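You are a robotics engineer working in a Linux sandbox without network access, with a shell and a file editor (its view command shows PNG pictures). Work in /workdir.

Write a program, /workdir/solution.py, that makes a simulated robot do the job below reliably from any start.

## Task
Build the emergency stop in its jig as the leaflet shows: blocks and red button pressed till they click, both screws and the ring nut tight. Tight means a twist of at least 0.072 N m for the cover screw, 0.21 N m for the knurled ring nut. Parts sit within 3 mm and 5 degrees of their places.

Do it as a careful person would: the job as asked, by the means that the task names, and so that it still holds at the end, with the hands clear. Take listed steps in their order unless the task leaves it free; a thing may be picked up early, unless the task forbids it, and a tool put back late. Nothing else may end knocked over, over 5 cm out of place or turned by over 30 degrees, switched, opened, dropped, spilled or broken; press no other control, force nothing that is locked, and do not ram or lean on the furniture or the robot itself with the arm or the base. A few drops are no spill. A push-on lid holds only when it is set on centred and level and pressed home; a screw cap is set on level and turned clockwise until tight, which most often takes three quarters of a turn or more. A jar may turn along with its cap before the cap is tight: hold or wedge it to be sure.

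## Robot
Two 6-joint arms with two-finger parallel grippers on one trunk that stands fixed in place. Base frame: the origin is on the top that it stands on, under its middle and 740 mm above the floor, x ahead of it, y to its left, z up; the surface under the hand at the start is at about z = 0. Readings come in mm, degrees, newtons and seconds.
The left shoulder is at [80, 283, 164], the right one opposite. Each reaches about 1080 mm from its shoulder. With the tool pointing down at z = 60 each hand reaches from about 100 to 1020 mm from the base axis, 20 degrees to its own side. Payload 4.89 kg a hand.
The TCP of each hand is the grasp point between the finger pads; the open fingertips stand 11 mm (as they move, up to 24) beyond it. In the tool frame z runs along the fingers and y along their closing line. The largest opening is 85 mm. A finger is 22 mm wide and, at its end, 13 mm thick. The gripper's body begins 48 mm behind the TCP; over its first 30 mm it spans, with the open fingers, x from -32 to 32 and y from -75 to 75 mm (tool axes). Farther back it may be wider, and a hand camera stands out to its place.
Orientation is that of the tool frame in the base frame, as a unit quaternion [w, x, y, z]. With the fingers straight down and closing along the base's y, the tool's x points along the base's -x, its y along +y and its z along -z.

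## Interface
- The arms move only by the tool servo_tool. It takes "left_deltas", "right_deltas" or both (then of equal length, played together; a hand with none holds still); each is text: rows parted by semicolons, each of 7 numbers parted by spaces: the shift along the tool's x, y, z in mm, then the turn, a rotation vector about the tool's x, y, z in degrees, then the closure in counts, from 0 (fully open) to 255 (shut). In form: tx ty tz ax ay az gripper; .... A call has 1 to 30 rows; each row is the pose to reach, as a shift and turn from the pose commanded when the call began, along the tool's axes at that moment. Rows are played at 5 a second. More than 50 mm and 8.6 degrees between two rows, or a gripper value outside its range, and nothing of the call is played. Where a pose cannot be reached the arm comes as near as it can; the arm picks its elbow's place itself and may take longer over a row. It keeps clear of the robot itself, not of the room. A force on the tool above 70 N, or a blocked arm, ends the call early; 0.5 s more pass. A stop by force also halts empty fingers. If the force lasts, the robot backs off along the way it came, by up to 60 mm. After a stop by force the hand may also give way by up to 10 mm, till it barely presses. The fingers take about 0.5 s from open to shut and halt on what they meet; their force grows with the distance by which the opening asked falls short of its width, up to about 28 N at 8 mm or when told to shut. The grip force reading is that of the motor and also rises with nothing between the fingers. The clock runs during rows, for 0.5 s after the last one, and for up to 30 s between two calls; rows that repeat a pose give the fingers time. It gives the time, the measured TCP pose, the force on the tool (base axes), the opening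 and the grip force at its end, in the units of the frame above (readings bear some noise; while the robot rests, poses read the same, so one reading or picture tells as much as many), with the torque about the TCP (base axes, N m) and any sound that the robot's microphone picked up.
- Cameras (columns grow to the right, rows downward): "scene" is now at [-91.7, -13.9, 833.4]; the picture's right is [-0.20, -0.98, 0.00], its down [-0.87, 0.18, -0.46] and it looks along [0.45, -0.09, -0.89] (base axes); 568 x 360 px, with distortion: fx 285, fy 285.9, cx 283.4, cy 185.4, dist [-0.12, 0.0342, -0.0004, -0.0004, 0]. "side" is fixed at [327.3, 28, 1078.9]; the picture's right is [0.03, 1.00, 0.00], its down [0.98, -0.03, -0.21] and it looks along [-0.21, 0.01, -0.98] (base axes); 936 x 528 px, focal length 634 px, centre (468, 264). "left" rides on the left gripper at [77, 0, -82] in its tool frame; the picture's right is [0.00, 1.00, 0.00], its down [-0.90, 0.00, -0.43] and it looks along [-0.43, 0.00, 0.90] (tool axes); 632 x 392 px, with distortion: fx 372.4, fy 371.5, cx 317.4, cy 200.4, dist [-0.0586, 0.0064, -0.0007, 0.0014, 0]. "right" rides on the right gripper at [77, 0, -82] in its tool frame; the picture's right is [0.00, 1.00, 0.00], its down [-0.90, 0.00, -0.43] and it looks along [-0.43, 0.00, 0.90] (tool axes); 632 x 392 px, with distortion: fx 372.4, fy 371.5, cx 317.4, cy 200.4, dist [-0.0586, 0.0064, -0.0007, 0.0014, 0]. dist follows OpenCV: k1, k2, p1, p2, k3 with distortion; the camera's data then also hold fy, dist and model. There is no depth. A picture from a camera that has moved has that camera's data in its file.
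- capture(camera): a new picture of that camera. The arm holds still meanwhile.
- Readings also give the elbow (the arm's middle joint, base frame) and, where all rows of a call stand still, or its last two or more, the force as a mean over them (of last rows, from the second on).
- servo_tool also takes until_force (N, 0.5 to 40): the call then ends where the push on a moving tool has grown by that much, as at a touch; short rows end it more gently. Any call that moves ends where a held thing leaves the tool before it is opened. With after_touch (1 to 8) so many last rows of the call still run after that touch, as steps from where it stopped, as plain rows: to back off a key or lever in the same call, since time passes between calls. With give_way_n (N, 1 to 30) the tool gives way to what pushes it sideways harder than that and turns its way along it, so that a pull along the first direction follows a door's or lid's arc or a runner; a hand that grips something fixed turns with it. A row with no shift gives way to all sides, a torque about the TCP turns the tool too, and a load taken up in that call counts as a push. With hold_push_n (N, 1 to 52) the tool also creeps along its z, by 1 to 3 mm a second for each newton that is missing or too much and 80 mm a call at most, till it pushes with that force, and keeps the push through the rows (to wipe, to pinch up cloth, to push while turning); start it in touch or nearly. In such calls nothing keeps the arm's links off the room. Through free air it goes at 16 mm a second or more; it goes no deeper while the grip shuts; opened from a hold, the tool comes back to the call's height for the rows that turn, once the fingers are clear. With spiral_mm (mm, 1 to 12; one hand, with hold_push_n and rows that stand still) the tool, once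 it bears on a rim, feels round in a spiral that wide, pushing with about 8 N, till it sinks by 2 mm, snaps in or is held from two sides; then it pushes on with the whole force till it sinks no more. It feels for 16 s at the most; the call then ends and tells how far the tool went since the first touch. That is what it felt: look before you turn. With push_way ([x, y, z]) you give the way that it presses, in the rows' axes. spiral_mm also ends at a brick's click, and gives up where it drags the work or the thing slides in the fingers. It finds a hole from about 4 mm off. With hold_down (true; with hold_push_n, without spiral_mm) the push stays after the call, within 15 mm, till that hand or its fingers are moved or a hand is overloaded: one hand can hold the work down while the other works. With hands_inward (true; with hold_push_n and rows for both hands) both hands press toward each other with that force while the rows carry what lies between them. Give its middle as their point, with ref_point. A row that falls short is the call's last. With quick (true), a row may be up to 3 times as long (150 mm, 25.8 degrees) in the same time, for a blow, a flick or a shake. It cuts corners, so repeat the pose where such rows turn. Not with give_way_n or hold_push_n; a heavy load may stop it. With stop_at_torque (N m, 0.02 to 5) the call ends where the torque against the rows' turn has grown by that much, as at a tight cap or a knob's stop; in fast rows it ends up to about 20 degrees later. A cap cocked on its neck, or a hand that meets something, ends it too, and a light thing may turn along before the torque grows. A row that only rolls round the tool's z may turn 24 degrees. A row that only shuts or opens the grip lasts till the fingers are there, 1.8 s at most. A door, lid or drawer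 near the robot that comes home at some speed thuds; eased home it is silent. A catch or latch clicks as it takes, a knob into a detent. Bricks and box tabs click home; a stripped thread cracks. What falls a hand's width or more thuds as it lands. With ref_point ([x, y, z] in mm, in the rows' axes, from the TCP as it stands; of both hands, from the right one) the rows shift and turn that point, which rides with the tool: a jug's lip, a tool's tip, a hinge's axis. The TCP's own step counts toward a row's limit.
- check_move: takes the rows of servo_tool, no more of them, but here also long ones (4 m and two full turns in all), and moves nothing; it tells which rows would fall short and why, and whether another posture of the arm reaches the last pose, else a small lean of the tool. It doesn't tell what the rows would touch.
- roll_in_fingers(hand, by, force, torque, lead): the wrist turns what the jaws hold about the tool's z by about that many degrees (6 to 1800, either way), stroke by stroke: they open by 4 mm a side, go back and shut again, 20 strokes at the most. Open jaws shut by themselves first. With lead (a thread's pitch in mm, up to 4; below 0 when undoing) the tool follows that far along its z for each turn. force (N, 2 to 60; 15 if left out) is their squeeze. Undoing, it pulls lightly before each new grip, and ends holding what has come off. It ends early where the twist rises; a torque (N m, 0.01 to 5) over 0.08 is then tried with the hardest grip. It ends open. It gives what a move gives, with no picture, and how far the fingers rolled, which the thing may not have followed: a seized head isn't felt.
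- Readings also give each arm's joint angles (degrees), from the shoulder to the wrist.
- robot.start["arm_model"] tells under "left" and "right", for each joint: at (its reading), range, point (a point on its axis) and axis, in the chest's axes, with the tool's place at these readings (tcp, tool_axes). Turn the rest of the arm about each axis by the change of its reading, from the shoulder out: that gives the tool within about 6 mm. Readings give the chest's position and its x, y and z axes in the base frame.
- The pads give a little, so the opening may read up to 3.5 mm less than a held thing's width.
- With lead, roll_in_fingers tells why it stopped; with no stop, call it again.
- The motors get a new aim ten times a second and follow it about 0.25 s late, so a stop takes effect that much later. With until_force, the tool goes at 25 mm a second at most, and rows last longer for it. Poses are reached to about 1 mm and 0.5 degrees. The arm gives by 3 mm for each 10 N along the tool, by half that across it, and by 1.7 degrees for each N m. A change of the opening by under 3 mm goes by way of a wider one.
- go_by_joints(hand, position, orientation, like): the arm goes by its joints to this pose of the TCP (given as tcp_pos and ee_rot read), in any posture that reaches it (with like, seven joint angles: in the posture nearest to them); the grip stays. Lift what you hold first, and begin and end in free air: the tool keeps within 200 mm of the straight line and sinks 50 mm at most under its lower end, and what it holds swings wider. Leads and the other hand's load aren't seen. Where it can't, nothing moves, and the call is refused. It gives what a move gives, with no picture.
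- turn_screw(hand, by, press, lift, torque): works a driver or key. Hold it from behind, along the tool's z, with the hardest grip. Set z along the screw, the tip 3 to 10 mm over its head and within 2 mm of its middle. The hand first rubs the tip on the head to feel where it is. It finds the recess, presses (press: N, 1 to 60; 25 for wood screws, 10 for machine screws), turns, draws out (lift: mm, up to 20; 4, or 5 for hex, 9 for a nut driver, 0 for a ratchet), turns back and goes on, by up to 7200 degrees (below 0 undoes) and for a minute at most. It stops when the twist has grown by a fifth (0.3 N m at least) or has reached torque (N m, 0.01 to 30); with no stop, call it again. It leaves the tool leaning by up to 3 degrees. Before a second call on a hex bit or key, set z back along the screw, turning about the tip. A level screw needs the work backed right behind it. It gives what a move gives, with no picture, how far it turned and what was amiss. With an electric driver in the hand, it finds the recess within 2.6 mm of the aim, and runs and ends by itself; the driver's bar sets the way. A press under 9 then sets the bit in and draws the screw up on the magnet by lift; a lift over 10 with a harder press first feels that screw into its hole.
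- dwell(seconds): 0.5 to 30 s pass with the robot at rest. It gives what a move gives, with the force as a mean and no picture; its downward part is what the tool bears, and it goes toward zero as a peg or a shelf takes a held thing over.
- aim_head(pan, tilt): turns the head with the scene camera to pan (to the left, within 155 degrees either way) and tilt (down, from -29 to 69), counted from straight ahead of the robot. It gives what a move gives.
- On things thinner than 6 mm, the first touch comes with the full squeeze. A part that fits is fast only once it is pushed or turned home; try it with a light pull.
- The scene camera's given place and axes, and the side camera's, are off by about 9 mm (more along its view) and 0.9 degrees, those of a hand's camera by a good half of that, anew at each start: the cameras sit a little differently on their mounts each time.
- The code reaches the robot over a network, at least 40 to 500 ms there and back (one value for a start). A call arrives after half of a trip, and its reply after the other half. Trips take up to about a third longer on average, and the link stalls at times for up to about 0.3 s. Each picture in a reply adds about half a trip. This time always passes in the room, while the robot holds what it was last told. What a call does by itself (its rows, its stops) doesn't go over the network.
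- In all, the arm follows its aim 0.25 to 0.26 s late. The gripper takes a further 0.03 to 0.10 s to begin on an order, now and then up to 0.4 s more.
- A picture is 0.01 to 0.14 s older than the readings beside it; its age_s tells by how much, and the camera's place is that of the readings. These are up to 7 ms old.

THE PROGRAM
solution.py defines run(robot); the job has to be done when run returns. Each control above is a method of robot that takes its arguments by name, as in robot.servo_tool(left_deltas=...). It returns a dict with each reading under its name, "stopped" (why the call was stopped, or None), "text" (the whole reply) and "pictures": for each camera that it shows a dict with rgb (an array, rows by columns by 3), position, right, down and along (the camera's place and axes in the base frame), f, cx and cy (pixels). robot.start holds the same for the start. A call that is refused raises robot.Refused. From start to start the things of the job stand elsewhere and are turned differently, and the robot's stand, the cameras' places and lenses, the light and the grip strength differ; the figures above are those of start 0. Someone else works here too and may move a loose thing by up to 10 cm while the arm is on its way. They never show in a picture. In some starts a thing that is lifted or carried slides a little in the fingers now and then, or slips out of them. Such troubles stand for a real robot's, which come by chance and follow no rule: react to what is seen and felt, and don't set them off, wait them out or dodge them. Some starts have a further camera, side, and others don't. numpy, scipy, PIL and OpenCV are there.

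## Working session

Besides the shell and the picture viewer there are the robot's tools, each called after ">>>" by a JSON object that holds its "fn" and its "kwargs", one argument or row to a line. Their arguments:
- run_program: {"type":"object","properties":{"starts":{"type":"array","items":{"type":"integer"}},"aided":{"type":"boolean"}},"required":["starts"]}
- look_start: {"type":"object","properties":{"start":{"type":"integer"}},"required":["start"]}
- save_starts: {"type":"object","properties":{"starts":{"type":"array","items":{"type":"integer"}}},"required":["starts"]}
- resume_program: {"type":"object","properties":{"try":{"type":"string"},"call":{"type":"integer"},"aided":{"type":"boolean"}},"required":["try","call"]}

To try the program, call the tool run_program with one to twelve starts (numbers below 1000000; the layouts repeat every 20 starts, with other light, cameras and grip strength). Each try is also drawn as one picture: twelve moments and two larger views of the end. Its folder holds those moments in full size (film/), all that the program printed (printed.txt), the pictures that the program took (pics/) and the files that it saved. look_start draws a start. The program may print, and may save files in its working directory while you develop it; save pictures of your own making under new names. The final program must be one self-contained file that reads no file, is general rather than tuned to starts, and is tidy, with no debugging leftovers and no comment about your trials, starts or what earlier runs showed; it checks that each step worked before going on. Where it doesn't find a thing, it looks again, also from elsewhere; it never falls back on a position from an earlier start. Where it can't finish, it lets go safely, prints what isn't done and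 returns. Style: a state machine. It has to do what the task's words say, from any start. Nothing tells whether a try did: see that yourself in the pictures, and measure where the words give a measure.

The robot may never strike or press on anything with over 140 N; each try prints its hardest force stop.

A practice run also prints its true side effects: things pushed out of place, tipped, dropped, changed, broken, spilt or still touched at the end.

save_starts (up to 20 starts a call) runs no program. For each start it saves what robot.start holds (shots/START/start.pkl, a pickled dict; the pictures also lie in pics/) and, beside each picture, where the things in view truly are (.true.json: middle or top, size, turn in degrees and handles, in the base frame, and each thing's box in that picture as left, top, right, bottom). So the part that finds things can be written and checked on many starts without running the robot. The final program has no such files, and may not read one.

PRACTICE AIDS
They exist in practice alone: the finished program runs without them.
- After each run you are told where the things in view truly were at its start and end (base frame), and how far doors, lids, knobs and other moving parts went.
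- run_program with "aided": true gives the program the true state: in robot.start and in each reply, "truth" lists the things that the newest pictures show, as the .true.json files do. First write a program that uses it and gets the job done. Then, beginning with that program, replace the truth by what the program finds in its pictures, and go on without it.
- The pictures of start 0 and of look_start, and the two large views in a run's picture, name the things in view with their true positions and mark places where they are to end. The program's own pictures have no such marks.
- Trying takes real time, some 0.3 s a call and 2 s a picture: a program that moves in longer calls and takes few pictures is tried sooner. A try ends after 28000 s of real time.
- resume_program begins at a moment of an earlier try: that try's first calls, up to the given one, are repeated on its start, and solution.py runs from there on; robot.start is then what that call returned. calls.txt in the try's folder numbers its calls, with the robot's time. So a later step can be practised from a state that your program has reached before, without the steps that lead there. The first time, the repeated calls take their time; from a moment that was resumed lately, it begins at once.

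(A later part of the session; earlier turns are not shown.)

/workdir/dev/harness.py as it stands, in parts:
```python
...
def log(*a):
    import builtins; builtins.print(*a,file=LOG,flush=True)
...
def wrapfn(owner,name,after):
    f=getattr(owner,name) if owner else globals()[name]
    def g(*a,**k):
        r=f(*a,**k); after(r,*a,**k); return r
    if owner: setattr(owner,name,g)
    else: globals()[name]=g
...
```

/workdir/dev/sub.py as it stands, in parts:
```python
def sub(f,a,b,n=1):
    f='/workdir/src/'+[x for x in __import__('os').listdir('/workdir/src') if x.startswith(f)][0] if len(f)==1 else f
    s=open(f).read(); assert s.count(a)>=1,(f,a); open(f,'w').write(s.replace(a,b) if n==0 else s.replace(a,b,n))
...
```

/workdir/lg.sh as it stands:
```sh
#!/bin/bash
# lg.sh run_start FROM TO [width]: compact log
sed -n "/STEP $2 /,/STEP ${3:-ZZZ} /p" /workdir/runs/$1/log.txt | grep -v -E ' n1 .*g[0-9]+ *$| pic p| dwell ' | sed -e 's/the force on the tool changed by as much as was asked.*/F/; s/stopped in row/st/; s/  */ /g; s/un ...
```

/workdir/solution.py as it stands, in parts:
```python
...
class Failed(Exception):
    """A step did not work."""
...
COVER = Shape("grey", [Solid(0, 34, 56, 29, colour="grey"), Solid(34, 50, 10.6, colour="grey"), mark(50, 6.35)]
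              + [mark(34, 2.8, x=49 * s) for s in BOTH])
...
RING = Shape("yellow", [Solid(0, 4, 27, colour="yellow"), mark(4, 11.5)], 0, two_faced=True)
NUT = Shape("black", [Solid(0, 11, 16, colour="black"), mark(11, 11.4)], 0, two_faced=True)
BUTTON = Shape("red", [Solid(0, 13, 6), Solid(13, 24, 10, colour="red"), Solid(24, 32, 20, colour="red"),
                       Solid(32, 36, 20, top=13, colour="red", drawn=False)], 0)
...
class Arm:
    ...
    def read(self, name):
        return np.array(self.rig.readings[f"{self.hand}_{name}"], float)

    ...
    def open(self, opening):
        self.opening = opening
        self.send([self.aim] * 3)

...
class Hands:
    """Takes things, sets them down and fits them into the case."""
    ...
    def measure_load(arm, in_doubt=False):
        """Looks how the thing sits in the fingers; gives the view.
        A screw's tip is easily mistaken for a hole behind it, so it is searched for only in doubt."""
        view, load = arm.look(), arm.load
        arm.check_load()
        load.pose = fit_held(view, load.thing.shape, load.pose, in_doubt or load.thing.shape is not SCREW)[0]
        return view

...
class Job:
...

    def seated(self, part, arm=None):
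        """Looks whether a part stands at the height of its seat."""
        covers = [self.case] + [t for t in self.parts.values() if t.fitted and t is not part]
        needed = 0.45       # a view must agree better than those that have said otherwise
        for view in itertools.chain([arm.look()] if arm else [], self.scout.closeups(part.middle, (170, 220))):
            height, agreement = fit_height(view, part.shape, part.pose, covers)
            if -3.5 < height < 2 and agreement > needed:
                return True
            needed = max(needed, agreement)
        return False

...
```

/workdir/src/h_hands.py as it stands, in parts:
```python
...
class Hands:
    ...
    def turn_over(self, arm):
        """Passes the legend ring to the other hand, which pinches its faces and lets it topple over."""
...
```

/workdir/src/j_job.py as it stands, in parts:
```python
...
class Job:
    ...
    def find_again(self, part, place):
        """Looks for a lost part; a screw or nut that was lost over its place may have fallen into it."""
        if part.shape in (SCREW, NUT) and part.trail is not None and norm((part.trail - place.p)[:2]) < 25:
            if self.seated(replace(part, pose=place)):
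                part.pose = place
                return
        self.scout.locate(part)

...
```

```bash
cd /workdir; python3 - <<'E'
exec(open('/workdir/dev/sub.py').read())
sub('j','''            if self.seated(replace(part, pose=place)):''','''            if self.seated(replace(part, pose=place), needed=0.42):''')
sub('j','''    def seated(self, part, arm=None):
        """Looks whether a part stands at the height of its seat."""
        covers = [self.case] + [t for t in self.parts.values() if t.fitted and t is not part]
        needed = 0.55       # a view must agree better than those that have said otherwise
''','''    def seated(self, part, arm=None, needed=0.55):
        """Looks whether a part stands at the height of its seat.
        A view counts if it agrees better than needed, and better than those that have said otherwise."""
        covers = [self.case] + [t for t in self.parts.values() if t.fitted and t is not part]
''')
E
cat > dev/testC.py <<'E'
ORDER='SURVEY CALIBRATE INVENTORY COVER RING NUT BUTTON'.split()
PLAN={'red button':1}
TRIALS={}
FORCED=[True]
_read=Hands.read_lettering
def read_lettering(self,arm):
    if FORCED[0]:
        FORCED[0]=False; self.measure_load(arm); log('FORCED FLIP')
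        self.turn_over(arm); raise Failed('forced flip')
    _read(self,arm)
Hands.read_lettering=read_lettering
wrapfn(None,'lettering',lambda r,*a: log(' lettering',r))
E
python3 build.py dev/harness.py dev/droptest.py dev/testC.py; python3 -c "import ast;ast.parse(open('solution.py').read())"; cat src/f_grips.py
```

```text
# ------------------------------------------------------------------- grips

HOVER = 75.0        # the hand looks at a thing from this far behind its grip
STAND_OFF = 85.0    # from this far back a hand closes in on a thing in the other one
SPARE = 18.0        # so much wider than a thing the fingers open, where there is room
LEANS = (0, 8, -8, 16, -16, 28, -28, 45, -45, 55, -55)


@dataclass
class Pinch:
    """Where the pads close on a shape."""
    point: tuple
    width: float
    depth: float            # how far beyond the TCP that point then lies
    axis: int = None        # the shape's axis along which they close; None if it is round
    cost: float = 0.0


PINCHES = {
    CONTACT: [Pinch((0, y, 33), 32, 16, 0) for y in (5, -5)]    # off the middle, to spare its neighbour
    + [Pinch((x, 0, 33), 14, 17, 1, 45 + 0.8 * abs(x)) for x in (0, 8, -8)],
    TERMINAL: [Pinch((0, y, 33), 38, 15.5, 0, 0.8 * abs(y)) for y in (0, 4, -4)]
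    + [Pinch((x, 0, 33), 12, 17, 1, 45 + 0.8 * abs(x)) for x in (0, 10, -10)],
    COVER: [Pinch((x, 0, 22), 58, 10, 1, 0.8 * abs(x)) for x in (0, 12, -12, 25, -25)],
    SCREW: [Pinch((0, 0, 42), 9, 13)],
    RING: [Pinch((0, 0, 2), 54, 17.5)],
    NUT: [Pinch((0, 0, 6.5), 32, 19)],
    BUTTON: [Pinch((0, 0, 28), 40, 15.5)],
    DRIVER: [Pinch((0, 0, 140), 31.5, 11), Pinch((0, 0, 132), 30.5, 11, cost=25),   # the handle has six sides
             Pinch((0, 0, 112), 24, 12, cost=60)],
}
PINCHES_LYING = {       # these leave the usual place free for the other hand
    CONTACT: [Pinch((0, 0, 9), 32, 16, 0, 10), Pinch((0, 0, 9), 14, 17, 1, 10)],
    TERMINAL: [Pinch((0, 0, 9), 38, 15.5, 0, 10), Pinch((0, 0, 9), 12, 17, 1, 10)],
    COVER: [Pinch((40 * sx, 0, 17), 58, 10, 1, 10) for sx in BOTH]
    + [Pinch((44 * sx, 12 * sy, 17), 34, 12, 2, 10) for sx in BOTH for sy in BOTH],
    SCREW: [Pinch((0, 0, 14), 4.8, 21, cost=10), Pinch((0, 0, 6), 4.8, 21, cost=40)]
    + [Pinch((0, y, 22), 44, 19, 2, 80 + 2 * abs(y)) for y in (0, 6, -6)],
    DRIVER: [Pinch((0, 0, 86), 5.8, 16, cost=110), Pinch((0, 0, 180), 31.5, 11, cost=110)],
}
TOPPLING, TOPPLING_OVER = (0, 70, 0), (0, 125, 0)   # let go of at these tilts, a thing falls this way or that
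WAYS_DOWN = {       # how a thing may be set down, best first
    **RESTS,
    RING: [STANDING, TOPPLING, TOPPLING_OVER],
    NUT: [STANDING, ON_END, UPSIDE_DOWN],
    BUTTON: [(0, 60, 0), TOPPLING, UPSIDE_DOWN],
}


@dataclass(eq=False)
class Grip:
    """One way to take a thing, and the tool's pose where the thing is to go."""
    tool: Pose
    width: float
    opening: float
    cost: float
    rough: bool = False
    arm: Arm = None
    end: Pose = None

    @property
    def hover(self):
        return self.tool.shifted(-HOVER * self.tool.R[:, 2])


def lean_of(tool):
    return 180 - tool.tilt


def closing_lines(thing, pinch):
    """The directions along which the jaws can close on the thing, as level as it allows."""
    if pinch.axis is None and abs(thing.pose.R[2, 2]) > 0.99:
        return [toward(thing.pose.yaw + angle) for angle in range(0, 360, 15)]
    line = unit(np.cross(UP, thing.pose.R[:, 2])) if pinch.axis is None else thing.pose.R[:, pinch.axis]
    return [line, -line] if abs(line[2]) < 0.7 else []


def tip_corners(opening):
    return [(x, y * (opening / 2 + 16), fingertip(opening)) for x in (-11, 11) for y in BOTH]


def grips_on(thing):
    grips, thin = [], thing.top - thing.ground < 10
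    for pinch in PINCHES[thing.shape] + PINCHES_LYING.get(thing.shape, []) * thing.lying:
        tips = tip_corners(pinch.width)
        for line, lean in itertools.product(closing_lines(thing, pinch), LEANS):
            tool = pointing_down(thing.pose.apply(pinch.point), bearing(line) - 90, lean)
            tool = tool.turned(swing(tool.R[:, 1], line))
            tool = tool.shifted(-pinch.depth * tool.R[:, 2])
            lift = max(0.0, thing.ground + (0.2 if thin else 1.5) - tool.apply(tips)[:, 2].min())
            cost = pinch.cost + 1.5 * lean_of(tool) + 3 * lift
            if thin and lean:   # only the pads' lowest corners reach down to it
                corners = sorted(tool.apply(tips), key=lambda tip: tip[2])[:2]
                tool = tool.shifted((thing.pose.apply(pinch.point) - np.mean(corners, axis=0)) * (1 - UP))
            if lift < fingertip(pinch.width) - pinch.depth + 11:
                grips += [Grip(tool.raised(lift), pinch.width, pinch.width + spare, cost + extra)
                          for spare, extra in ((SPARE, 0), (SPARE / 2, 20))]
    return grips


def rough_grips(thing):
    """Grips from any side on whatever part of the thing then lies between the pads."""
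    cloud, grips = thing.pose.apply(thing.shape.cloud), []
    for yaw, lean in itertools.product(range(0, 360, 15), (0, 20, -20, 40, -40)):
        frame = pointing_down(thing.middle, yaw, lean)
        x, y, z = frame.inv().apply(cloud).T
        for aside, reach in itertools.product(np.linspace(x.min() - 2, x.max() + 2, 7), (6, 11, 20, 32)):
            tip = z[np.abs(x - aside) < 11].min(initial=np.inf) + reach
            inner, outer = [(np.abs(x - aside) < 11 + margin) & (z < tip + margin) for margin in (-2, 1)]
            if not inner.any() or not 2 < np.ptp(y[outer]) < 72:
                continue
            low, high = y[outer].min(), y[outer].max()
            touching = [np.c_[x, z][outer & (np.abs(y - side) < 1.5)] for side in (low, high)]
            askew, taper = norm(touching[0][:, None] - touching[1]).min(), high - low - np.ptp(y[inner])
            tool = frame @ Pose(vec(aside, (low + high) / 2, tip - fingertip(high - low)), np.eye(3))
            if taper < 3 and askew < 3 + 0.3 * (high - low) and tool.apply(tip_corners(high - low))[:, 2].min() > 0.2:
                cost = abs(lean) + 0.5 * abs(aside) + 3 * askew + 15 * taper + 150 / reach
                grips += [Grip(tool, high - low, min(5 * math.ceil((high - low + spare) / 5), 85), cost + extra, True)
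                          for spare, extra in ((SPARE, 0), (6, 20))]
    return grips


def strain(arm, poses, tool, without=()):
    """A cost for each pose: infinite where the arm cannot stand, small where it has ample room."""
    own, bench = arm.own_room(poses, tool).min(1), arm.bench_room(poses, tool, without)
    bar = MAST_BAR.gap(*arm.body(poses, tool)[3])
    cost = np.maximum(25 - own, 0) + 2 * np.maximum(6 - bench, 0) + 0.5 * np.clip(-bar, 0, 30)
    return np.where((own > 0) & (bench > 0), cost, np.inf)


def crowding(arm, poses, tool):
    """A cost for the room that the other arm can leave to this one at these poses."""
    gaps = [g for _, g in arm.partner.parking(arm.body(poses, tool))]
    return max(0.0, PARKED_GAP - max(gaps)) if gaps else np.inf


def reachable_grips(arms, thing, grips):
    """The grips that one of the arms can take, cheapest first."""
    found = []
    for arm, opening in itertools.product(arms, {g.opening for g in grips}):
        some, tool = [g for g in grips if g.opening == opening], tool_spheres(opening)
        costs = np.max([strain(arm, [g.tool.shifted(-back * g.tool.R[:, 2]) for g in some], tool, [thing])
                        for back in (0, 25, HOVER)], axis=0)
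        fits = thing.gap(arm.body([g.tool for g in some], tool)[3]) > 0
        found += [replace(g, arm=arm, cost=g.cost + cost + 0.02 * norm(g.tool.p - arm.aim.p))
                  for g, cost, ok in zip(some, costs, fits) if ok and cost < np.inf]
    return sorted(found, key=lambda g: g.cost)


def sweep_strain(arm, poses, tool, without=()):
    """A cost for the room that the hand has to roll both ways from each pose."""
    return np.sum([np.minimum(strain(arm, [q.turned(angle * UP) for q in poses], tool, without), 40)
                   for angle in (-90, -45, 45, 90)], axis=0)


def ending_at(seats, sweeping=False):
    """A function that gives the best tool pose that brings a load to one of the seats (pose, cost), and its cost."""
    def ending(arm, load):
        ends = [(seat @ load.pose.inv(), cost) for seat, cost in seats]
        ends = [(end, cost) for end, cost in ends if lean_of(end) < 60]
        if not ends:
            return None, np.inf
        poses, tool = [end for end, _ in ends], tool_spheres(load.width + 8)
        costs = np.max([strain(arm, [q.raised(h) for q in poses], tool, [load.thing]) for h in (0, 60)], axis=0)
        costs += np.minimum(strain(arm, poses, tool_spheres(load.width - 2), [load.thing]), 60)
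        costs += [cost + 1.5 * lean_of(end) for end, cost in ends]
        if sweeping:
            costs += 0.3 * sweep_strain(arm, poses, tool, [load.thing])
        return poses[np.argmin(costs)], costs.min()
    return ending


def choose_grip(arms, thing, grips, ending, shunned):
    """The cheapest of the grips with which an arm can take the thing and bring it to its end, or None."""
    best, first = None, np.inf
    for grip in reachable_grips(arms, thing, grips):
        if best and (grip.cost > best.cost - 10 or grip.cost > first + 45):
            break
        if any(g.arm is grip.arm and g.tool.angle_to(grip.tool) < 12 and norm(g.tool.p - grip.tool.p) < 30
               for g in shunned):
            continue
        end, cost = ending(grip.arm, Load(thing, grip.tool.inv() @ thing.pose, grip.width))
        cost += grip.cost
        if cost < (best.cost if best else np.inf):
            cost += crowding(grip.arm, [grip.tool, grip.hover], tool_spheres(grip.opening))
            cost += crowding(grip.arm, [end, end.raised(60)], tool_spheres(grip.opening))
            if cost < (best.cost if best else np.inf):
                first, best = min(first, grip.cost), replace(grip, end=end, cost=cost)
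    return best


def upright_holds(arm, thing, ending):
    """The ways (load, cost) in which the arm could hold the thing from above and bring it to its end."""
    model, holds = replace(thing, pose=upright(z=100), ground=0.0), []
    for grip in grips_on(model):
        if grip.cost < 1 and abs(wrap(grip.tool.yaw, 90)) < 1:
            load = Load(thing, grip.tool.inv() @ model.pose, grip.width)
            load.end, cost = ending(arm, load)
            holds += [(load, cost)] if cost < np.inf else []
    return holds


def hands_gap(one, other):
    """The least gap between two hands that hold a thing like this, while either of them is open."""
    apart, gaps = one.pose @ other.pose.inv(), []
    for a, b in ((SPARE, 0), (0, SPARE)):
        centres, radii = gripper_spheres(other.width + b)
        gaps.append(gap(gripper_spheres(one.width + a), (apart.apply(centres), radii)))
    return min(gaps)


def meeting(giver, load, hold):
    """A hand's best pose for passing its load on (hold: as the other hand is to have it), and its cost."""
    taker, apart = giver.partner, hold.pose @ load.pose.inv()
    if hands_gap(load, hold) < 0 or abs(apart.R[2, 2]) > 0.9:
        return None, np.inf
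    across, up = unit(UP - apart.R[:, 2]), -unit(UP + apart.R[:, 2])
    taking = [Pose(vec(x, y, z), turn((yaw - 90 * SIDE[taker.hand]) * UP) @ [across, np.cross(up, across), up])
              for x in (220, 300, 380) for y in (-90, 0, 90) for z in (170, 260, 340) for yaw in (0, 30, -30)]
    giving, tools = [q @ apart for q in taking], [tool_spheres(held.width + SPARE) for held in (hold, load)]
    costs = np.array([0.03 * norm(q.p - giver.aim.p) + 2 * max(lean_of(q) - 50, 0) for q in giving])
    for arm, poses, tool in zip((taker, giver), (taking, giving), tools):
        costs += np.max([strain(arm, [q.shifted(-back * q.R[:, 2]) for q in poses], tool, [load.thing])
                         for back in (0, STAND_OFF)], axis=0)
    room = np.minimum(arms_gap(taker.body(taking, tools[0]), giver.body(giving, tools[1]), -np.inf),
                      giver.bench_room(giving, tool_spheres(load.width, load), [load.thing]) - 2 * FREE_GAP)
    costs += np.where(room > 5, 3 * np.maximum(12 - room, 0), np.inf)
    return giving[np.argmin(costs)], costs.min()


def best_meeting(giver, load, holds):
    """Among the other hand's holds (load, cost): the giver's pose, the cost and the hold that suit best."""
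    best = None, np.inf, None
    for hold, extra in holds[giver.partner]:
        pose, cost = meeting(giver, load, hold)
        cost += extra + 4 * max(5 - hands_gap(load, hold), 0)
        if cost < best[1]:
            best = pose, cost, hold
    return best


def turning_poses(arm, point, tool, without=()):
    """Upright poses at the point from which the hand can roll, with their costs, best first."""
    poses = [pointing_down(point, yaw) for yaw in range(0, 360, 15)]
    costs = np.max([strain(arm, [q.raised(h) for q in poses], tool, without) for h in (0, 50)], axis=0)
    costs += sweep_strain(arm, poses, tool, without) + [0.03 * arm.aim.angle_to(q) for q in poses]
    costs += 100 * (np.abs(arm.skeleton(poses).roll) > ROLL_LIMIT - 94)
    costs += 0.1 * norm(point - arm.aim.p) + crowding(arm, [poses[np.argmin(costs)]], tool)
    return [(poses[i], costs[i]) for i in np.argsort(costs) if costs[i] < np.inf]


def home_seats(thing):
    """Seats (pose, cost) at the place where the thing was first picked up."""
    return [(thing.home @ upright(yaw=spin), 0.0) for spin in range(0, 360, int(thing.shape.period) or 15)]


def resting_places(rig, thing, axes):
    """Seats (pose, cost), tilted like these axes, at the roomiest places among the arms and the other things."""
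    others = [t for t in rig.standing() if t is not thing]
    bases = np.array([arm.base * (1 - UP) for arm in rig.arms.values()])
    outline = np.vstack([bases] + [t.pose.apply(t.shape.corners) for t in others if t.shape is not LEAFLET])
    hull = cv2.convexHull(outline[:, :2].astype(np.float32))
    spots = np.array([(x, y, 20.0) for x in range(-100, 500, 20) for y in range(-400, 401, 20)
                      if cv2.pointPolygonTest(hull, (x, y), True) > 15])
    dots = spots[:, None], np.zeros(1)
    room = np.min([t.gap(dots) for t in others] + [gap(dots, MAST) - 30, gap(dots, (bases, np.full(2, 170)))], axis=0)
    spins = range(0, 360, 180 if thing.shape.period else 90)
    rests = [resting(thing.shape, axes @ turn(spin * UP)) for spin in spins]
    return [(upright(*spots[i, :2], 5, yaw) @ rest, max(80 - room[i], 0))
            for i in np.argsort(-room)[:16:4] for yaw in range(0, 360, 45) for rest in rests]
```

>>> {"fn": "run_program", "kwargs": {
  "starts": [2,11,19,7],
  "aided": true
}}

```text
start 2: the program ran to its end; ended at 550 s after 224 calls; force stops 0; side effects: none; picture: runs/048_start2/film.png
truly, at the start (base frame, mm): switch cover middle [32.0, -181.0, 25.0], turned 91.0 degrees; legend ring middle [142.0, 165.0, 44.0], turned 90.0 degrees; contact block middle [287.0, -156.0, 21.0], turned 77.0 degrees; contact block middle [-49.0, -133.0, 21.0], turned 75.0 degrees; terminal block middle [265.0, -93.0, 20.0], turned -158.0 degrees; cover screw middle [210.0, 150.0, 27.0], turned -90.0 degrees; cover screw middle [210.0, 190.0, 27.0], turned -90.0 degrees; knurled ring nut middle [141.0, 256.0, 36.0], turned -96.0 degrees; mushroom button middle [205.0, 245.0, 38.0], turned -90.0 degrees
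truly, at the end (base frame, mm): switch cover middle [169.0, -50.0, 55.0], turned 90.0 degrees; legend ring middle [169.0, -50.0, 66.0], turned 89.0 degrees; contact block middle [287.0, -156.0, 21.0], turned 77.0 degrees; contact block middle [-49.0, -133.0, 21.0], turned 75.0 degrees; terminal block middle [265.0, -93.0, 20.0], turned -158.0 degrees; cover screw middle [210.0, 150.0, 27.0], turned -90.0 degrees; cover screw middle [210.0, 190.0, 27.0], turned -90.0 degrees; knurled ring nut middle [169.0, -50.0, 78.0], turned 103.0 degrees; mushroom button middle [169.0, -50.0, 85.0], turned -89.0 degrees; switch case middle [170.0, -49.0, 20.0], turned 90.0 degrees; cross screwdriver middle [57.0, 198.0, 15.0], turned 78.0 degrees; leaflet middle [-196.0, -12.0, 133.0], turned 90.0 degrees
Trouble with RING: forced flip
Trouble with RING: the legend ring was upside down
Trouble with BUTTON: forced red button
The emergency stop is built.

start 11: the program ran to its end; ended at 660 s after 231 calls; force stops 0; side effects: none; picture: runs/048_start11/film.png
truly, at the start (base frame, mm): switch cover middle [306.0, -444.0, 25.0], turned 21.0 degrees; legend ring middle [192.0, 115.0, 44.0], turned 90.0 degrees; contact block middle [83.0, -195.0, 21.0], turned -59.0 degrees; contact block middle [179.0, -215.0, 21.0], turned 24.0 degrees; terminal block middle [58.0, -111.0, 20.0], turned -163.0 degrees; knurled ring nut middle [196.0, 195.0, 36.0], turned -89.0 degrees; mushroom button middle [255.0, 195.0, 38.0], turned -90.0 degrees; switch case middle [220.0, -99.0, 20.0], turned 90.0 degrees
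truly, at the end (base frame, mm): switch cover middle [221.0, -100.0, 55.0], turned -90.0 degrees; legend ring middle [220.0, -100.0, 66.0], turned -90.0 degrees; contact block middle [83.0, -195.0, 21.0], turned -59.0 degrees; contact block middle [179.0, -215.0, 21.0], turned 24.0 degrees; terminal block middle [58.0, -111.0, 20.0], turned -163.0 degrees; cover screw middle [260.0, 100.0, 27.0], turned -90.0 degrees; cover screw middle [260.0, 140.0, 27.0], turned -90.0 degrees; knurled ring nut middle [221.0, -100.0, 78.0], turned 120.0 degrees; mushroom button middle [221.0, -100.0, 85.0], turned 114.0 degrees; switch case middle [220.0, -99.0, 20.0], turned 90.0 degrees; cross screwdriver middle [99.0, 131.0, 15.0], turned 89.0 degrees; leaflet middle [-170.0, -179.0, 133.0], turned 89.0 degrees
Trouble with RING: the legend ring has left the right hand
Trouble with RING: the legend ring was upside down
Trouble with BUTTON: forced red button
The emergency stop is built.

start 19: the program ran to its end; ended at 532 s after 210 calls; force stops 0; side effects: none; picture: runs/048_start19/film.png
truly, at the start (base frame, mm): switch cover middle [161.0, 244.0, 25.0], turned -97.0 degrees; legend ring middle [158.0, -165.0, 44.0], turned -90.0 degrees; contact block middle [334.0, 222.0, 21.0], turned 28.0 degrees; contact block middle [234.0, 153.0, 21.0], turned -123.0 degrees; terminal block middle [270.0, 2.0, 20.0], turned -40.0 degrees; knurled ring nut middle [155.0, -238.0, 36.0], turned 91.0 degrees; mushroom button middle [95.0, -245.0, 38.0], turned 90.0 degrees; leaflet middle [512.0, 101.0, 133.0], turned -82.0 degrees; cross screwdriver middle [237.0, -174.0, 15.0], turned -99.0 degrees
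truly, at the end (base frame, mm): switch cover middle [129.0, 51.0, 55.0], turned -90.0 degrees; legend ring middle [129.0, 51.0, 66.0], turned 90.0 degrees; contact block middle [334.0, 222.0, 21.0], turned 28.0 degrees; contact block middle [234.0, 153.0, 21.0], turned -123.0 degrees; terminal block middle [270.0, 2.0, 20.0], turned -40.0 degrees; knurled ring nut middle [129.0, 51.0, 78.0], turned 91.0 degrees; mushroom button middle [60.0, -322.0, 14.0], turned 120.0 degrees; cross screwdriver middle [237.0, -174.0, 15.0], turned -99.0 degrees; switch case middle [130.0, 49.0, 20.0], turned -90.0 degrees
Trouble with RING: forced flip
Trouble with RING: the legend ring was upside down
Trouble with BUTTON: forced red button
Trouble with BUTTON: the left arm was stopped short of its goal
Trouble with emptying the left hand: the left arm was stopped on its way
Trouble with BUTTON: the left arm was stopped on its way
Trouble with emptying the left hand: the left arm was stopped on its way
Trouble with BUTTON: the left arm was stopped on its way
Trouble with emptying the left hand: the left arm was stopped on its way
Trouble with BUTTON: the left arm was stopped on its way
Trouble with emptying the left hand: the left arm was stopped on its way
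GAVE UP BUTTON
Trouble with emptying the left hand: the left arm was stopped on its way
Not done: the red button, the last look at the switch.

start 7: the program ran to its end; ended at 610 s after 216 calls; force stops 0; side effects: none; picture: runs/048_start7/film.png
truly, at the start (base frame, mm): switch cover middle [234.0, 230.0, 25.0], turned -103.0 degrees; legend ring middle [158.0, -165.0, 44.0], turned -90.0 degrees; contact block middle [39.0, 174.0, 21.0], turned 145.0 degrees; contact block middle [69.0, 263.0, 21.0], turned -167.0 degrees; terminal block middle [13.0, 284.0, 20.0], turned -68.0 degrees; cover screw middle [90.0, -150.0, 27.0], turned 90.0 degrees; cover screw middle [90.0, -190.0, 27.0], turned 90.0 degrees; knurled ring nut middle [159.0, -248.0, 36.0], turned 101.0 degrees; mushroom button middle [95.0, -245.0, 38.0], turned 90.0 degrees; leaflet middle [457.0, -54.0, 133.0], turned -83.0 degrees; switch case middle [130.0, 49.0, 20.0], turned -90.0 degrees; cross screwdriver middle [274.0, -215.0, 15.0], turned -76.0 degrees
truly, at the end (base frame, mm): switch cover middle [129.0, 50.0, 55.0], turned 90.0 degrees; legend ring middle [129.0, 51.0, 66.0], turned -90.0 degrees; contact block middle [39.0, 174.0, 21.0], turned 145.0 degrees; contact block middle [69.0, 263.0, 21.0], turned -167.0 degrees; terminal block middle [13.0, 284.0, 20.0], turned -68.0 degrees; cover screw middle [90.0, -150.0, 27.0], turned 90.0 degrees; cover screw middle [90.0, -190.0, 27.0], turned 90.0 degrees; knurled ring nut middle [129.0, 50.0, 78.0], turned -17.0 degrees; mushroom button middle [129.0, 50.0, 85.0], turned 67.0 degrees; switch case middle [130.0, 48.0, 20.0], turned -90.0 degrees; leaflet middle [457.0, -54.0, 133.0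], turned -83.0 degrees; cross screwdriver middle [274.0, -215.0, 15.0], turned -76.0 degrees
Trouble with RING: forced flip
Trouble with RING: the legend ring has left the left hand
Trouble with BUTTON: forced red button
The emergency stop is built.
```

```bash
cd /workdir; ./lg.sh 048_start19 BUTTON ZZZ 200 | head -70; echo; ./lg.sh 048_start11 RING NUT 200 | head -90
```

```text
STEP BUTTON call 169 t446 real 497
 grip red button left y30 l0 w40 o58.0 c9 end [130. 50. 112.] y30 l0
 #170 t450 r n5 [-160.9 -233.2 429.9] y-134 l0.1 F[ 0. -0.3 0.9] w85.4 g0 
 #171 t453 l n9 [ 94.8 -246. 139.5] y30 l0.3 F[-1.1 0.3 0.9] w58.2 g0 
 confirm red button [ 95.4 -245. 38. ] y90.0 t0 TRUE [ 95. -245. 38.] y90.0 t0 err [0.4 0. 0. ]
 #173 t460 l n19 [ 95.8 -245.2 61.6] y30 l0.3 F[-0.1 -0.3 0.2] w58.2 g0 {'uf': 4} 
 #180 t467 l n3 [ 95.7 -244.4 64.1] y30 l0.3 F[ 0.4 -0.2 0.4] w39.7 g36 
 #181 t469 l n5 [ 96.6 -243.8 108.7] y30 l0.3 F[ 0. 0.3 -0.4] w39.7 g36 
 #182 t471 l n3 [ 107. -155.7 117.9] y30 l0.3 F[-0.7 -0.9 0. ] w53.6 g0 
FORCED DROP red button [ 107. -155.7 117.9]
PRINT Trouble with BUTTON: forced red button
STEP BUTTON call 182 t471 real 522
 #183 t473 l n3 [ 108.6 -153.8 104.7] y30 l0.2 F[-0.8 -0.4 0. ] w85.0 g0 
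 #185 t478 l n20 [ 106.3 -154.3 104.7] y-129 l0.3 F[-0.1 0.1 0.7] w85.0 g0 
 #186 t482 l n16 [ 104.1 -154.4 104.2] y120 l0.3 F[0. 0.6 0.8] w85.0 g0 
 #188 t484 l n5 [ 121.4 -182.8 186.8] y120 l0.3 F[ 0.5 0.6 -0.2] w85.0 g0 
 spot red button (array([ 59.9, -321.9, 14.3]), 75, 60)
 #190 t490 l n19 [ 79.2 -291. 131.7] y-120 l14.8 F[-0.7 0.6 -0.2] w85.0 g0 
 examine red button [ 59.4 -321.9 14.3] y74.1 t60 TRUE [ 61. -321. 14.] y124.0 t57 err [-1.6 -0.9 0.3]
 grip red button None
 grip red button left y74 l45 w40 o58.0 c119 end [130. 46. 111.5] y90 l15
 #192 t498 l n24 [ 79.1 -258.2 92.2] y41 l40.0 F[-0.2 -0.5 -0.3] w58.4 g0 
 #193 t500 l n7 [ 79.5 -252.2 83. ] y74 l45.0 F[-0.7 -0.6 -0.6] w58.4 g0 
 confirm red button [ 60.4 -321.7 14.3] y75.7 t60 TRUE [ 61. -321. 14.] y124.0 t57 err [-0.6 -0.7 0.3]
 #195 t506 l n19 [ 65.9 -303.1 30.7] y76 l44.9 F[-0.7 0.2 -0.3] w58.4 g0 {'uf': 4} 
 #197 t508 l n3 [ 65. -303.1 29.8] y76 l44.9 F[ 0. 0.4 -0.2] w40.0 g36 
 #198 t509 l n5 [ 65.2 -302.9 33.3] y76 l44.9 F[ 0.2 0.7 -1. ] w40.0 g36 left hand out of reach, approached as far as the arm can: row 1 (row 1: the arm would meet the robot's body; short by 6.0 mm an
PRINT Trouble with BUTTON: the left arm was stopped short of its goal
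 #199 t512 l n27 [ 65. -302.9 34.3] y75 l44.8 F[-0.1 1.6 -0.4] w40.0 g36 left hand out of reach, approached as far as the arm can: row 1 (row 1: the arm would meet the robot's body; short by 8.0 mm an
PRINT Trouble with emptying the left hand: the left arm was stopped on its way
STEP BUTTON call 199 t512 real 563
 #200 t514 l n30 [ 65. -302.9 34.3] y75 l44.8 F[ 0.1 0.2 -0.4] w40.0 g35 left hand out of reach, approached as far as the arm can: row 1 (row 1: the arm would meet the robot's body; short by 11.0 mm a
PRINT Trouble with BUTTON: the left arm was stopped on its way
 #201 t516 l n30 [ 65. -302.9 34.3] y75 l44.8 F[ 0.6 0.4 -0.7] w40.0 g36 left hand out of reach, approached as far as the arm can: row 1 (row 1: the arm would meet the robot's body; short by 11.0 mm a
PRINT Trouble with emptying the left hand: the left arm was stopped on its way
STEP BUTTON call 201 t516 real 572
 #202 t518 l n30 [ 65. -302.9 34.3] y75 l44.8 F[ 0.1 -0.5 -1. ] w40.0 g36 left hand out of reach, approached as far as the arm can: row 1 (row 1: the arm would meet the robot's body; short by 12.0 mm 
PRINT Trouble with BUTTON: the left arm was stopped on its way
 #203 t520 l n30 [ 65. -302.9 34.3] y75 l44.8 F[0.3 0.5 0. ] w40.0 g36 left hand out of reach, approached as far as the arm can: row 1 (row 1: the arm would meet the robot's body; short by 11.0 mm and
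PRINT Trouble with emptying the left hand: the left arm was stopped on its way
STEP BUTTON call 203 t520 real 581
 #204 t522 l n30 [ 65. -302.9 34.3] y75 l44.8 F[ 1.1 0. -0.6] w40.0 g36 left hand out of reach, approached as far as the arm can: row 1 (row 1: the arm would meet the robot's body; short by 10.0 mm an
PRINT Trouble with BUTTON: the left arm was stopped on its way
 #205 t524 l n30 [ 65. -302.9 34.3] y75 l44.8 F[0.8 0.5 0.3] w40.0 g36 left hand out of reach, approached as far as the arm can: row 1 (row 1: the arm would meet the robot's body; short by 12.0 mm and
PRINT Trouble with emptying the left hand: the left arm was stopped on its way
PRINT GAVE UP BUTTON
 #206 t526 l n30 [ 65. -302.9 34.3] y75 l44.8 F[0.7 0.3 0.3] w40.0 g36 left hand out of reach, approached as far as the arm can: row 1 (row 1: the arm would meet the robot's body; short by 11.0 mm and
PRINT Trouble with emptying the left hand: the left arm was stopped on its way
 #207 t527 l n9 [ 65.1 -303.1 30.6] y75 l44.8 F[-0.2 0.5 0.5] w40.0 g36 {'uf': 3.0} st 2 (left hand): F
 #208 t528 l n3 [ 65.2 -303.3 31.7] y75 l44.8 F[ 0.1 -0.2 -0.3] w49.6 g0 
 #209 t529 l n2 [ 73.1 -268.9 65.6] y75 l44.9 F[ 0.1 0.4 -0.3] w49.6 g0 
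 #210 t532 l n7 [ 74.3 -267.8 250.6] y75 l44.8 F[ 0.1 -0.4 0.7] w49.6 g0 
PRINT Not done: the red button, the last look at the switch.
END call 210 t532 real 600

STEP RING call 64 t196 real 206
 grip legend ring left y90 l0 w54 o72.0 c70 end [ 220. -100. 84.5] y90 l0
 #65 t215 l n7 [190.9 112.2 137.3] y90 l0.3 F[-0.3 0.4 0.7] w72.4 g0 
 confirm legend ring [192. 115.1 44. ] y90.0 t0 TRUE [192. 115. 44.] y90.0 t0 err [-0. 0.1 0. ]
 #67 t224 l n19 [192.5 117. 59.8] y90 l0.2 F[-0.2 0.2 -0.2] w72.4 g0 {'uf': 4} 
 #71 t229 l n3 [192. 115.3 61. ] y90 l0.6 F[-0.7 0.6 -0.2] w53.8 g30 
 #72 t231 l n5 [191. 114.3 106.4] y90 l0.5 F[ 1.2 -1. -0.6] w53.8 g30 
 #73 t234 l n9 [ 221.8 -101.6 116.7] y90 l0.3 F[-0.4 0.3 -0.3] w53.8 g30 
 held legend ring d[-0. -0. 0.3] rot[-0.8 -0.4 0. ] a0.86 at[-0.2 0. 19.1] tilt 1.1 TRUE [ 222. -102. 100.] y90.0 t1 err [-0.2 0.5 -0.4]
FORCED FLIP
 #75 t243 l n27 [199.9 -54.5 155.5] y-60 l44.8 F[-0.6 0.7 0.2] w53.8 g30 
 held legend ring d[-0.1 0.1 -0. ] rot[-0. 0.5 -0. ] a0.81 at[-0.2 0.1 19.1] tilt 44.7 TRUE [206. -64. 144.] y-59.0 t45 err [ 0.1 -1. -0.4]
 #77 t249 r n24 [ 251.9 -141. 230.9] y-149 l45.3 F[-0.8 0.2 0.3] w21.5 g0 
 #78 t255 r n22 [218.9 -89.6 170. ] y-149 l45.3 F[0.5 0.3 0. ] w21.5 g0 {'uf': 4} 
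 #81 t258 r n3 [220.1 -88.9 171. ] y-149 l45.4 F[ 0.3 -0.1 -0.2] w4.0 g28 
 #82 t260 l n3 [199.9 -54.5 155.5] y-60 l44.8 F[-0.2 0.1 -0.2] w71.9 g0 
 #83 t262 l n4 [170.3 -4.1 215.3] y-60 l44.9 F[-0.5 -0.7 -0.5] w71.9 g0 
 #84 t264 r n3 [220. -88.7 170.9] y-149 l45.3 F[-0.6 1.2 -0.3] w4.0 g28 
 #85 t267 l n9 [107.6 135.6 428. ] y-55 l0.3 F[-0.3 0.3 -0.1] w71.9 g0 
 #86 t273 r n26 [170.1 -62.7 132.7] y19 l24.3 F[ 0.2 0. -0.4] w4.0 g28 
 #87 t278 r n20 [140.6 -47.6 108.3] y116 l31.9 F[1.1 0. 0.2] w0.0 g26 st 17 (right hand): the held thing left the tool; the commanded pose is now the measured one
PRINT Trouble with RING: the legend ring has left the right hand
STEP RING call 88 t280 real 300
 #89 t283 r n10 [149.2 -51.3 118.3] y90 l0.2 F[ 0.5 -0.6 -0.2] w85.0 g0 
 spot legend ring (array([139.5, -61.1, 2. ]), 0, 0)
 #91 t286 r n3 [147.3 -73.3 137. ] y90 l0.2 F[0.2 0.1 0.4] w85.0 g0 
 #93 t290 r n14 [128.1 -70.5 139.9] y0 l0.4 F[ 0. -0.5 0.8] w85.0 g0 
 #95 t296 r n21 [149.8 -54.9 138.8] y164 l0.3 F[0.8 0.1 1. ] w85.0 g0 
 #96 t298 r n4 [151.1 -53.2 140.5] y180 l0.3 F[ 0.3 0.4 -0.8] w85.0 g0 
 examine legend ring [139.6 -61.2 2. ] y0.1 t0 TRUE [140. -61. 2.] y15.0 t180 err [-0.4 -0.2 0. ]
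 grip legend ring right y-180 l0 w54 o72.0 c52 end [ 220. -100. 85.4] y-90 l0
 #98 t309 r n4 [141.9 -60.1 97.4] y-180 l0.2 F[ 0.3 -1.1 0. ] w72.0 g0 
 confirm legend ring [139.5 -61. 2. ] y0.1 t0 TRUE [140. -61. 2.] y15.0 t180 err [-0.5 -0. 0. ]
 #100 t317 r n19 [138.1 -60.2 20.3] y180 l0.3 F[ 1. -0.4 0.4] w72.0 g0 {'uf': 4} 
 #102 t320 r n3 [139.4 -61.5 20.5] y180 l0.1 F[-0.2 -0.6 2.5] w52.0 g31 
 #103 t321 r n5 [138.9 -63. 65.1] y-180 l0.2 F[0.2 0.8 0.2] w52.0 g31 
 #104 t328 r n25 [187.2 -84.5 152. ] y21 l0.2 F[-0.3 0.4 -0.9] w52.0 g31 
 #105 t332 r n16 [ 220.3 -100.1 117.3] y-90 l0.0 F[-0.4 -0.1 -0.2] w52.0 g30 
 held legend ring d[0.2 0.1 0.4] rot[ 0.4 0.1 -0. ] a0.87 at[ 0.2 0.1 20.7] tilt 0.4 TRUE [ 220. -100. 99.] y105.0 t180 err [ 0.4 0.1 -0.4]
 lettering None
 #107 t337 r n12 [ 239.7 -124.7 154.9] y-60 l45.1 F[ 0. -1.2 0.9] w52.0 g31 
 held legend ring d[-0.4 -0.1 0.2] rot[-0.4 0.5 0. ] a0.68 at[-0.2 0. 20.9] tilt 45.7 TRUE [ 233. -113. 142.] y141.0 t135 err [ 0.2 -0.2 -0.6]
 #109 t343 l n19 [187.8 -37.5 229.4] y30 l44.2 F[-0.4 0.6 -0.1] w22.0 g0 
 #110 t348 l n22 [219.9 -90.5 168.6] y30 l44.2 F[ 0. -0.2 0.4] w22.0 g0 {'uf': 4} 
 #114 t353 l n3 [219.9 -89.2 169.9] y30 l44.2 F[-0.2 1.2 0. ] w3.6 g28 
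 #115 t354 r n3 [ 239.7 -124.7 154.9] y-60 l45.1 F[-0.9 0.8 0.4] w70.6 g0 
 #116 t356 r n4 [ 270.5 -177.1 216.4] y-60 l45.1 F[ 0.4 0.6 -0.2] w70.6 g0 
 #117 t358 l n3 [220. -89.2 169.8] y30 l44.2 F[ 0.3 0.7 -0.3] w3.6 g27 
 #118 t363 r n22 [ -83.3 -170.3 425.2] y50 l0.1 F[0.1 0.2 0.3] w70.6 g0 
 #119 t368 l n18 [120.6 -83.2 106.2] y0 l35.2 F[ 0.4 -0.3 0.8] w3.6 g28 
 held legend ring d[-0.3 -0.2 -0.3] rot[ 0.5 -0.2 0.1] a0.90 at[ 0.3 1.8 39.2] tilt 124.7 TRUE [120. -61. 74.] y-115.0 t55 err [0.3 0.2 0.1]
 #121 t372 l n10 [119.8 -82.4 66.6] y0 l35.2 F[-0.2 0.8 0.3] w3.6 g27 {'uf': 3.0} 
 #122 t375 l n15 [120.8 -82.3 54. ] y0 l35.6 F[-0.5 -0.2 0.2] w3.6 g28 {'uf': 3.0} st 12 (left hand): F
 #123 t377 l n3 [120.8 -82.4 54. ] y0 l35.5 F[-0.5 0.2 1.1] w12.9 g0 
 #124 t378 l n3 [ 120.7 -112. 92.6] y0 l35.5 F[ 0.8 1. -0.3] w12.9 g0 
PRINT Trouble with RING: the legend ring was upside down
STEP RING call 124 t378 real 413
 #125 t381 l n7 [117.6 -62.5 125.6] y0 l0.2 F[-0.9 0.7 0.2] w85.1 g0 
 spot legend ring (array([119.9, -69. , 2. ]), 0, 0)
 #127 t384 l n3 [110.4 -71.6 146.4] y0 l0.3 F[-0.9 -0.4 -0.3] w85.1 g0 
 #129 t389 l n14 [124.2 -78.6 144.9] y90 l0.2 F[ 0.6 -0.1 -0.6] w85.1 g0 
 #131 t395 l n21 [117.1 -62.2 144.8] y-74 l0.2 F[-0.5 0.6 0.6] w85.1 g0 
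 #132 t397 l n4 [116.6 -60.1 144.7] y-90 l0.2 F[ 0.8 0.1 -0.4] w85.1 g0 
 examine legend ring [120.1 -69. 2. ] y0.1 t0 TRUE [120. -69. 2.] y-105.0 t0 err [0.1 0. 0. ]
 grip legend ring left y-180 l0 w54 o72.0 c52 end [ 220. -100. 85.4] y-90 l0
 #134 t409 l n14 [120.3 -69.8 95.1] y-180 l0.1 F[-0.3 -0.4 -0.1] w72.4 g0 
 confirm legend ring [120. -69.3 2. ] y0.1 t0 TRUE [120. -69. 2.] y-105.0 t0 err [-0. -0.3 0. ]
 #136 t416 l n19 [119.9 -69.5 18.9] y-180 l0.2 F[0.9 0. 0.7] w72.4 g0 {'uf': 4} 
 #138 t419 l n3 [119.8 -69.3 20.7] y-180 l0.0 F[ 0.4 -0.6 1.4] w51.9 g30 
 #139 t421 l n5 [119.1 -68.4 65.9] y-180 l0.0 F[-0.2 0.6 -0.2] w51.9 g31 
 #140 t426 l n17 [ 221.1 -101.3 118.1] y-90 l0.2 F[-0.6 0.5 -0.9] w51.9 g30 
 held legend ring d[-0.2 0.2 0.4] rot[0.2 0.1 0. ] a0.82 at[-0. 0.2 20.6] tilt 0.1 TRUE [ 221. -101. 100.] y-15.0 t0 err [ 0.3 -0.3 -0.5]
 lettering 75.47577272204137
 #142 t430 l n12 [220.5 -99.4 117.9] y-166 l0.1 F[-0.1 -0.4 -0.5] w51.9 g31 
 #143 t432 l n3 [ 220.2 -100.6 117.7] y-165 l0.0 F[-0.4 0.9 -1. ] w51.9 g30 
 held legend ring d[-0.2 -0.1 0.4] rot[-0.5 -0.4 0. ] a0.87 at[-0.2 0.1 20.9] tilt 0.5 TRUE [ 220. -101. 99.] y-90.0 t0 err [-0. 0.3 -0.2]
 case [-0.04, 0.52, 0.0] -0.05
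 #146 t436 l n4 [219.5 -99.5 103.2] y-165 l0.5 F[0.5 0.5 0.4] w51.9 g31 {'uf': 3.0} 
 #148 t441 l n16 [220.6 -99.6 84.7] y-165 l0.5 F[0. 1. 1.2] w51.9 g31 {'uf': 4} st 15 (left hand): F
 TAP legend ring True from [-0.7 0.5 18.4] to [ 0.4 0.4 -0.2] tool[ 0.5 -0.3 0. ]
 #149 t442 l n3 [220.1 -99.3 84.7] y-165 l0.5 F[-0.2 -0.6 -0.5] w61.5 g0 
 #150 t444 l n2 [221.7 -99.1 133.8] y-165 l0.4 F[0. 0.6 0.2] w61.5 g0 
 height -0.4 a0.88
STEP NUT call 151 t444 real 489
```

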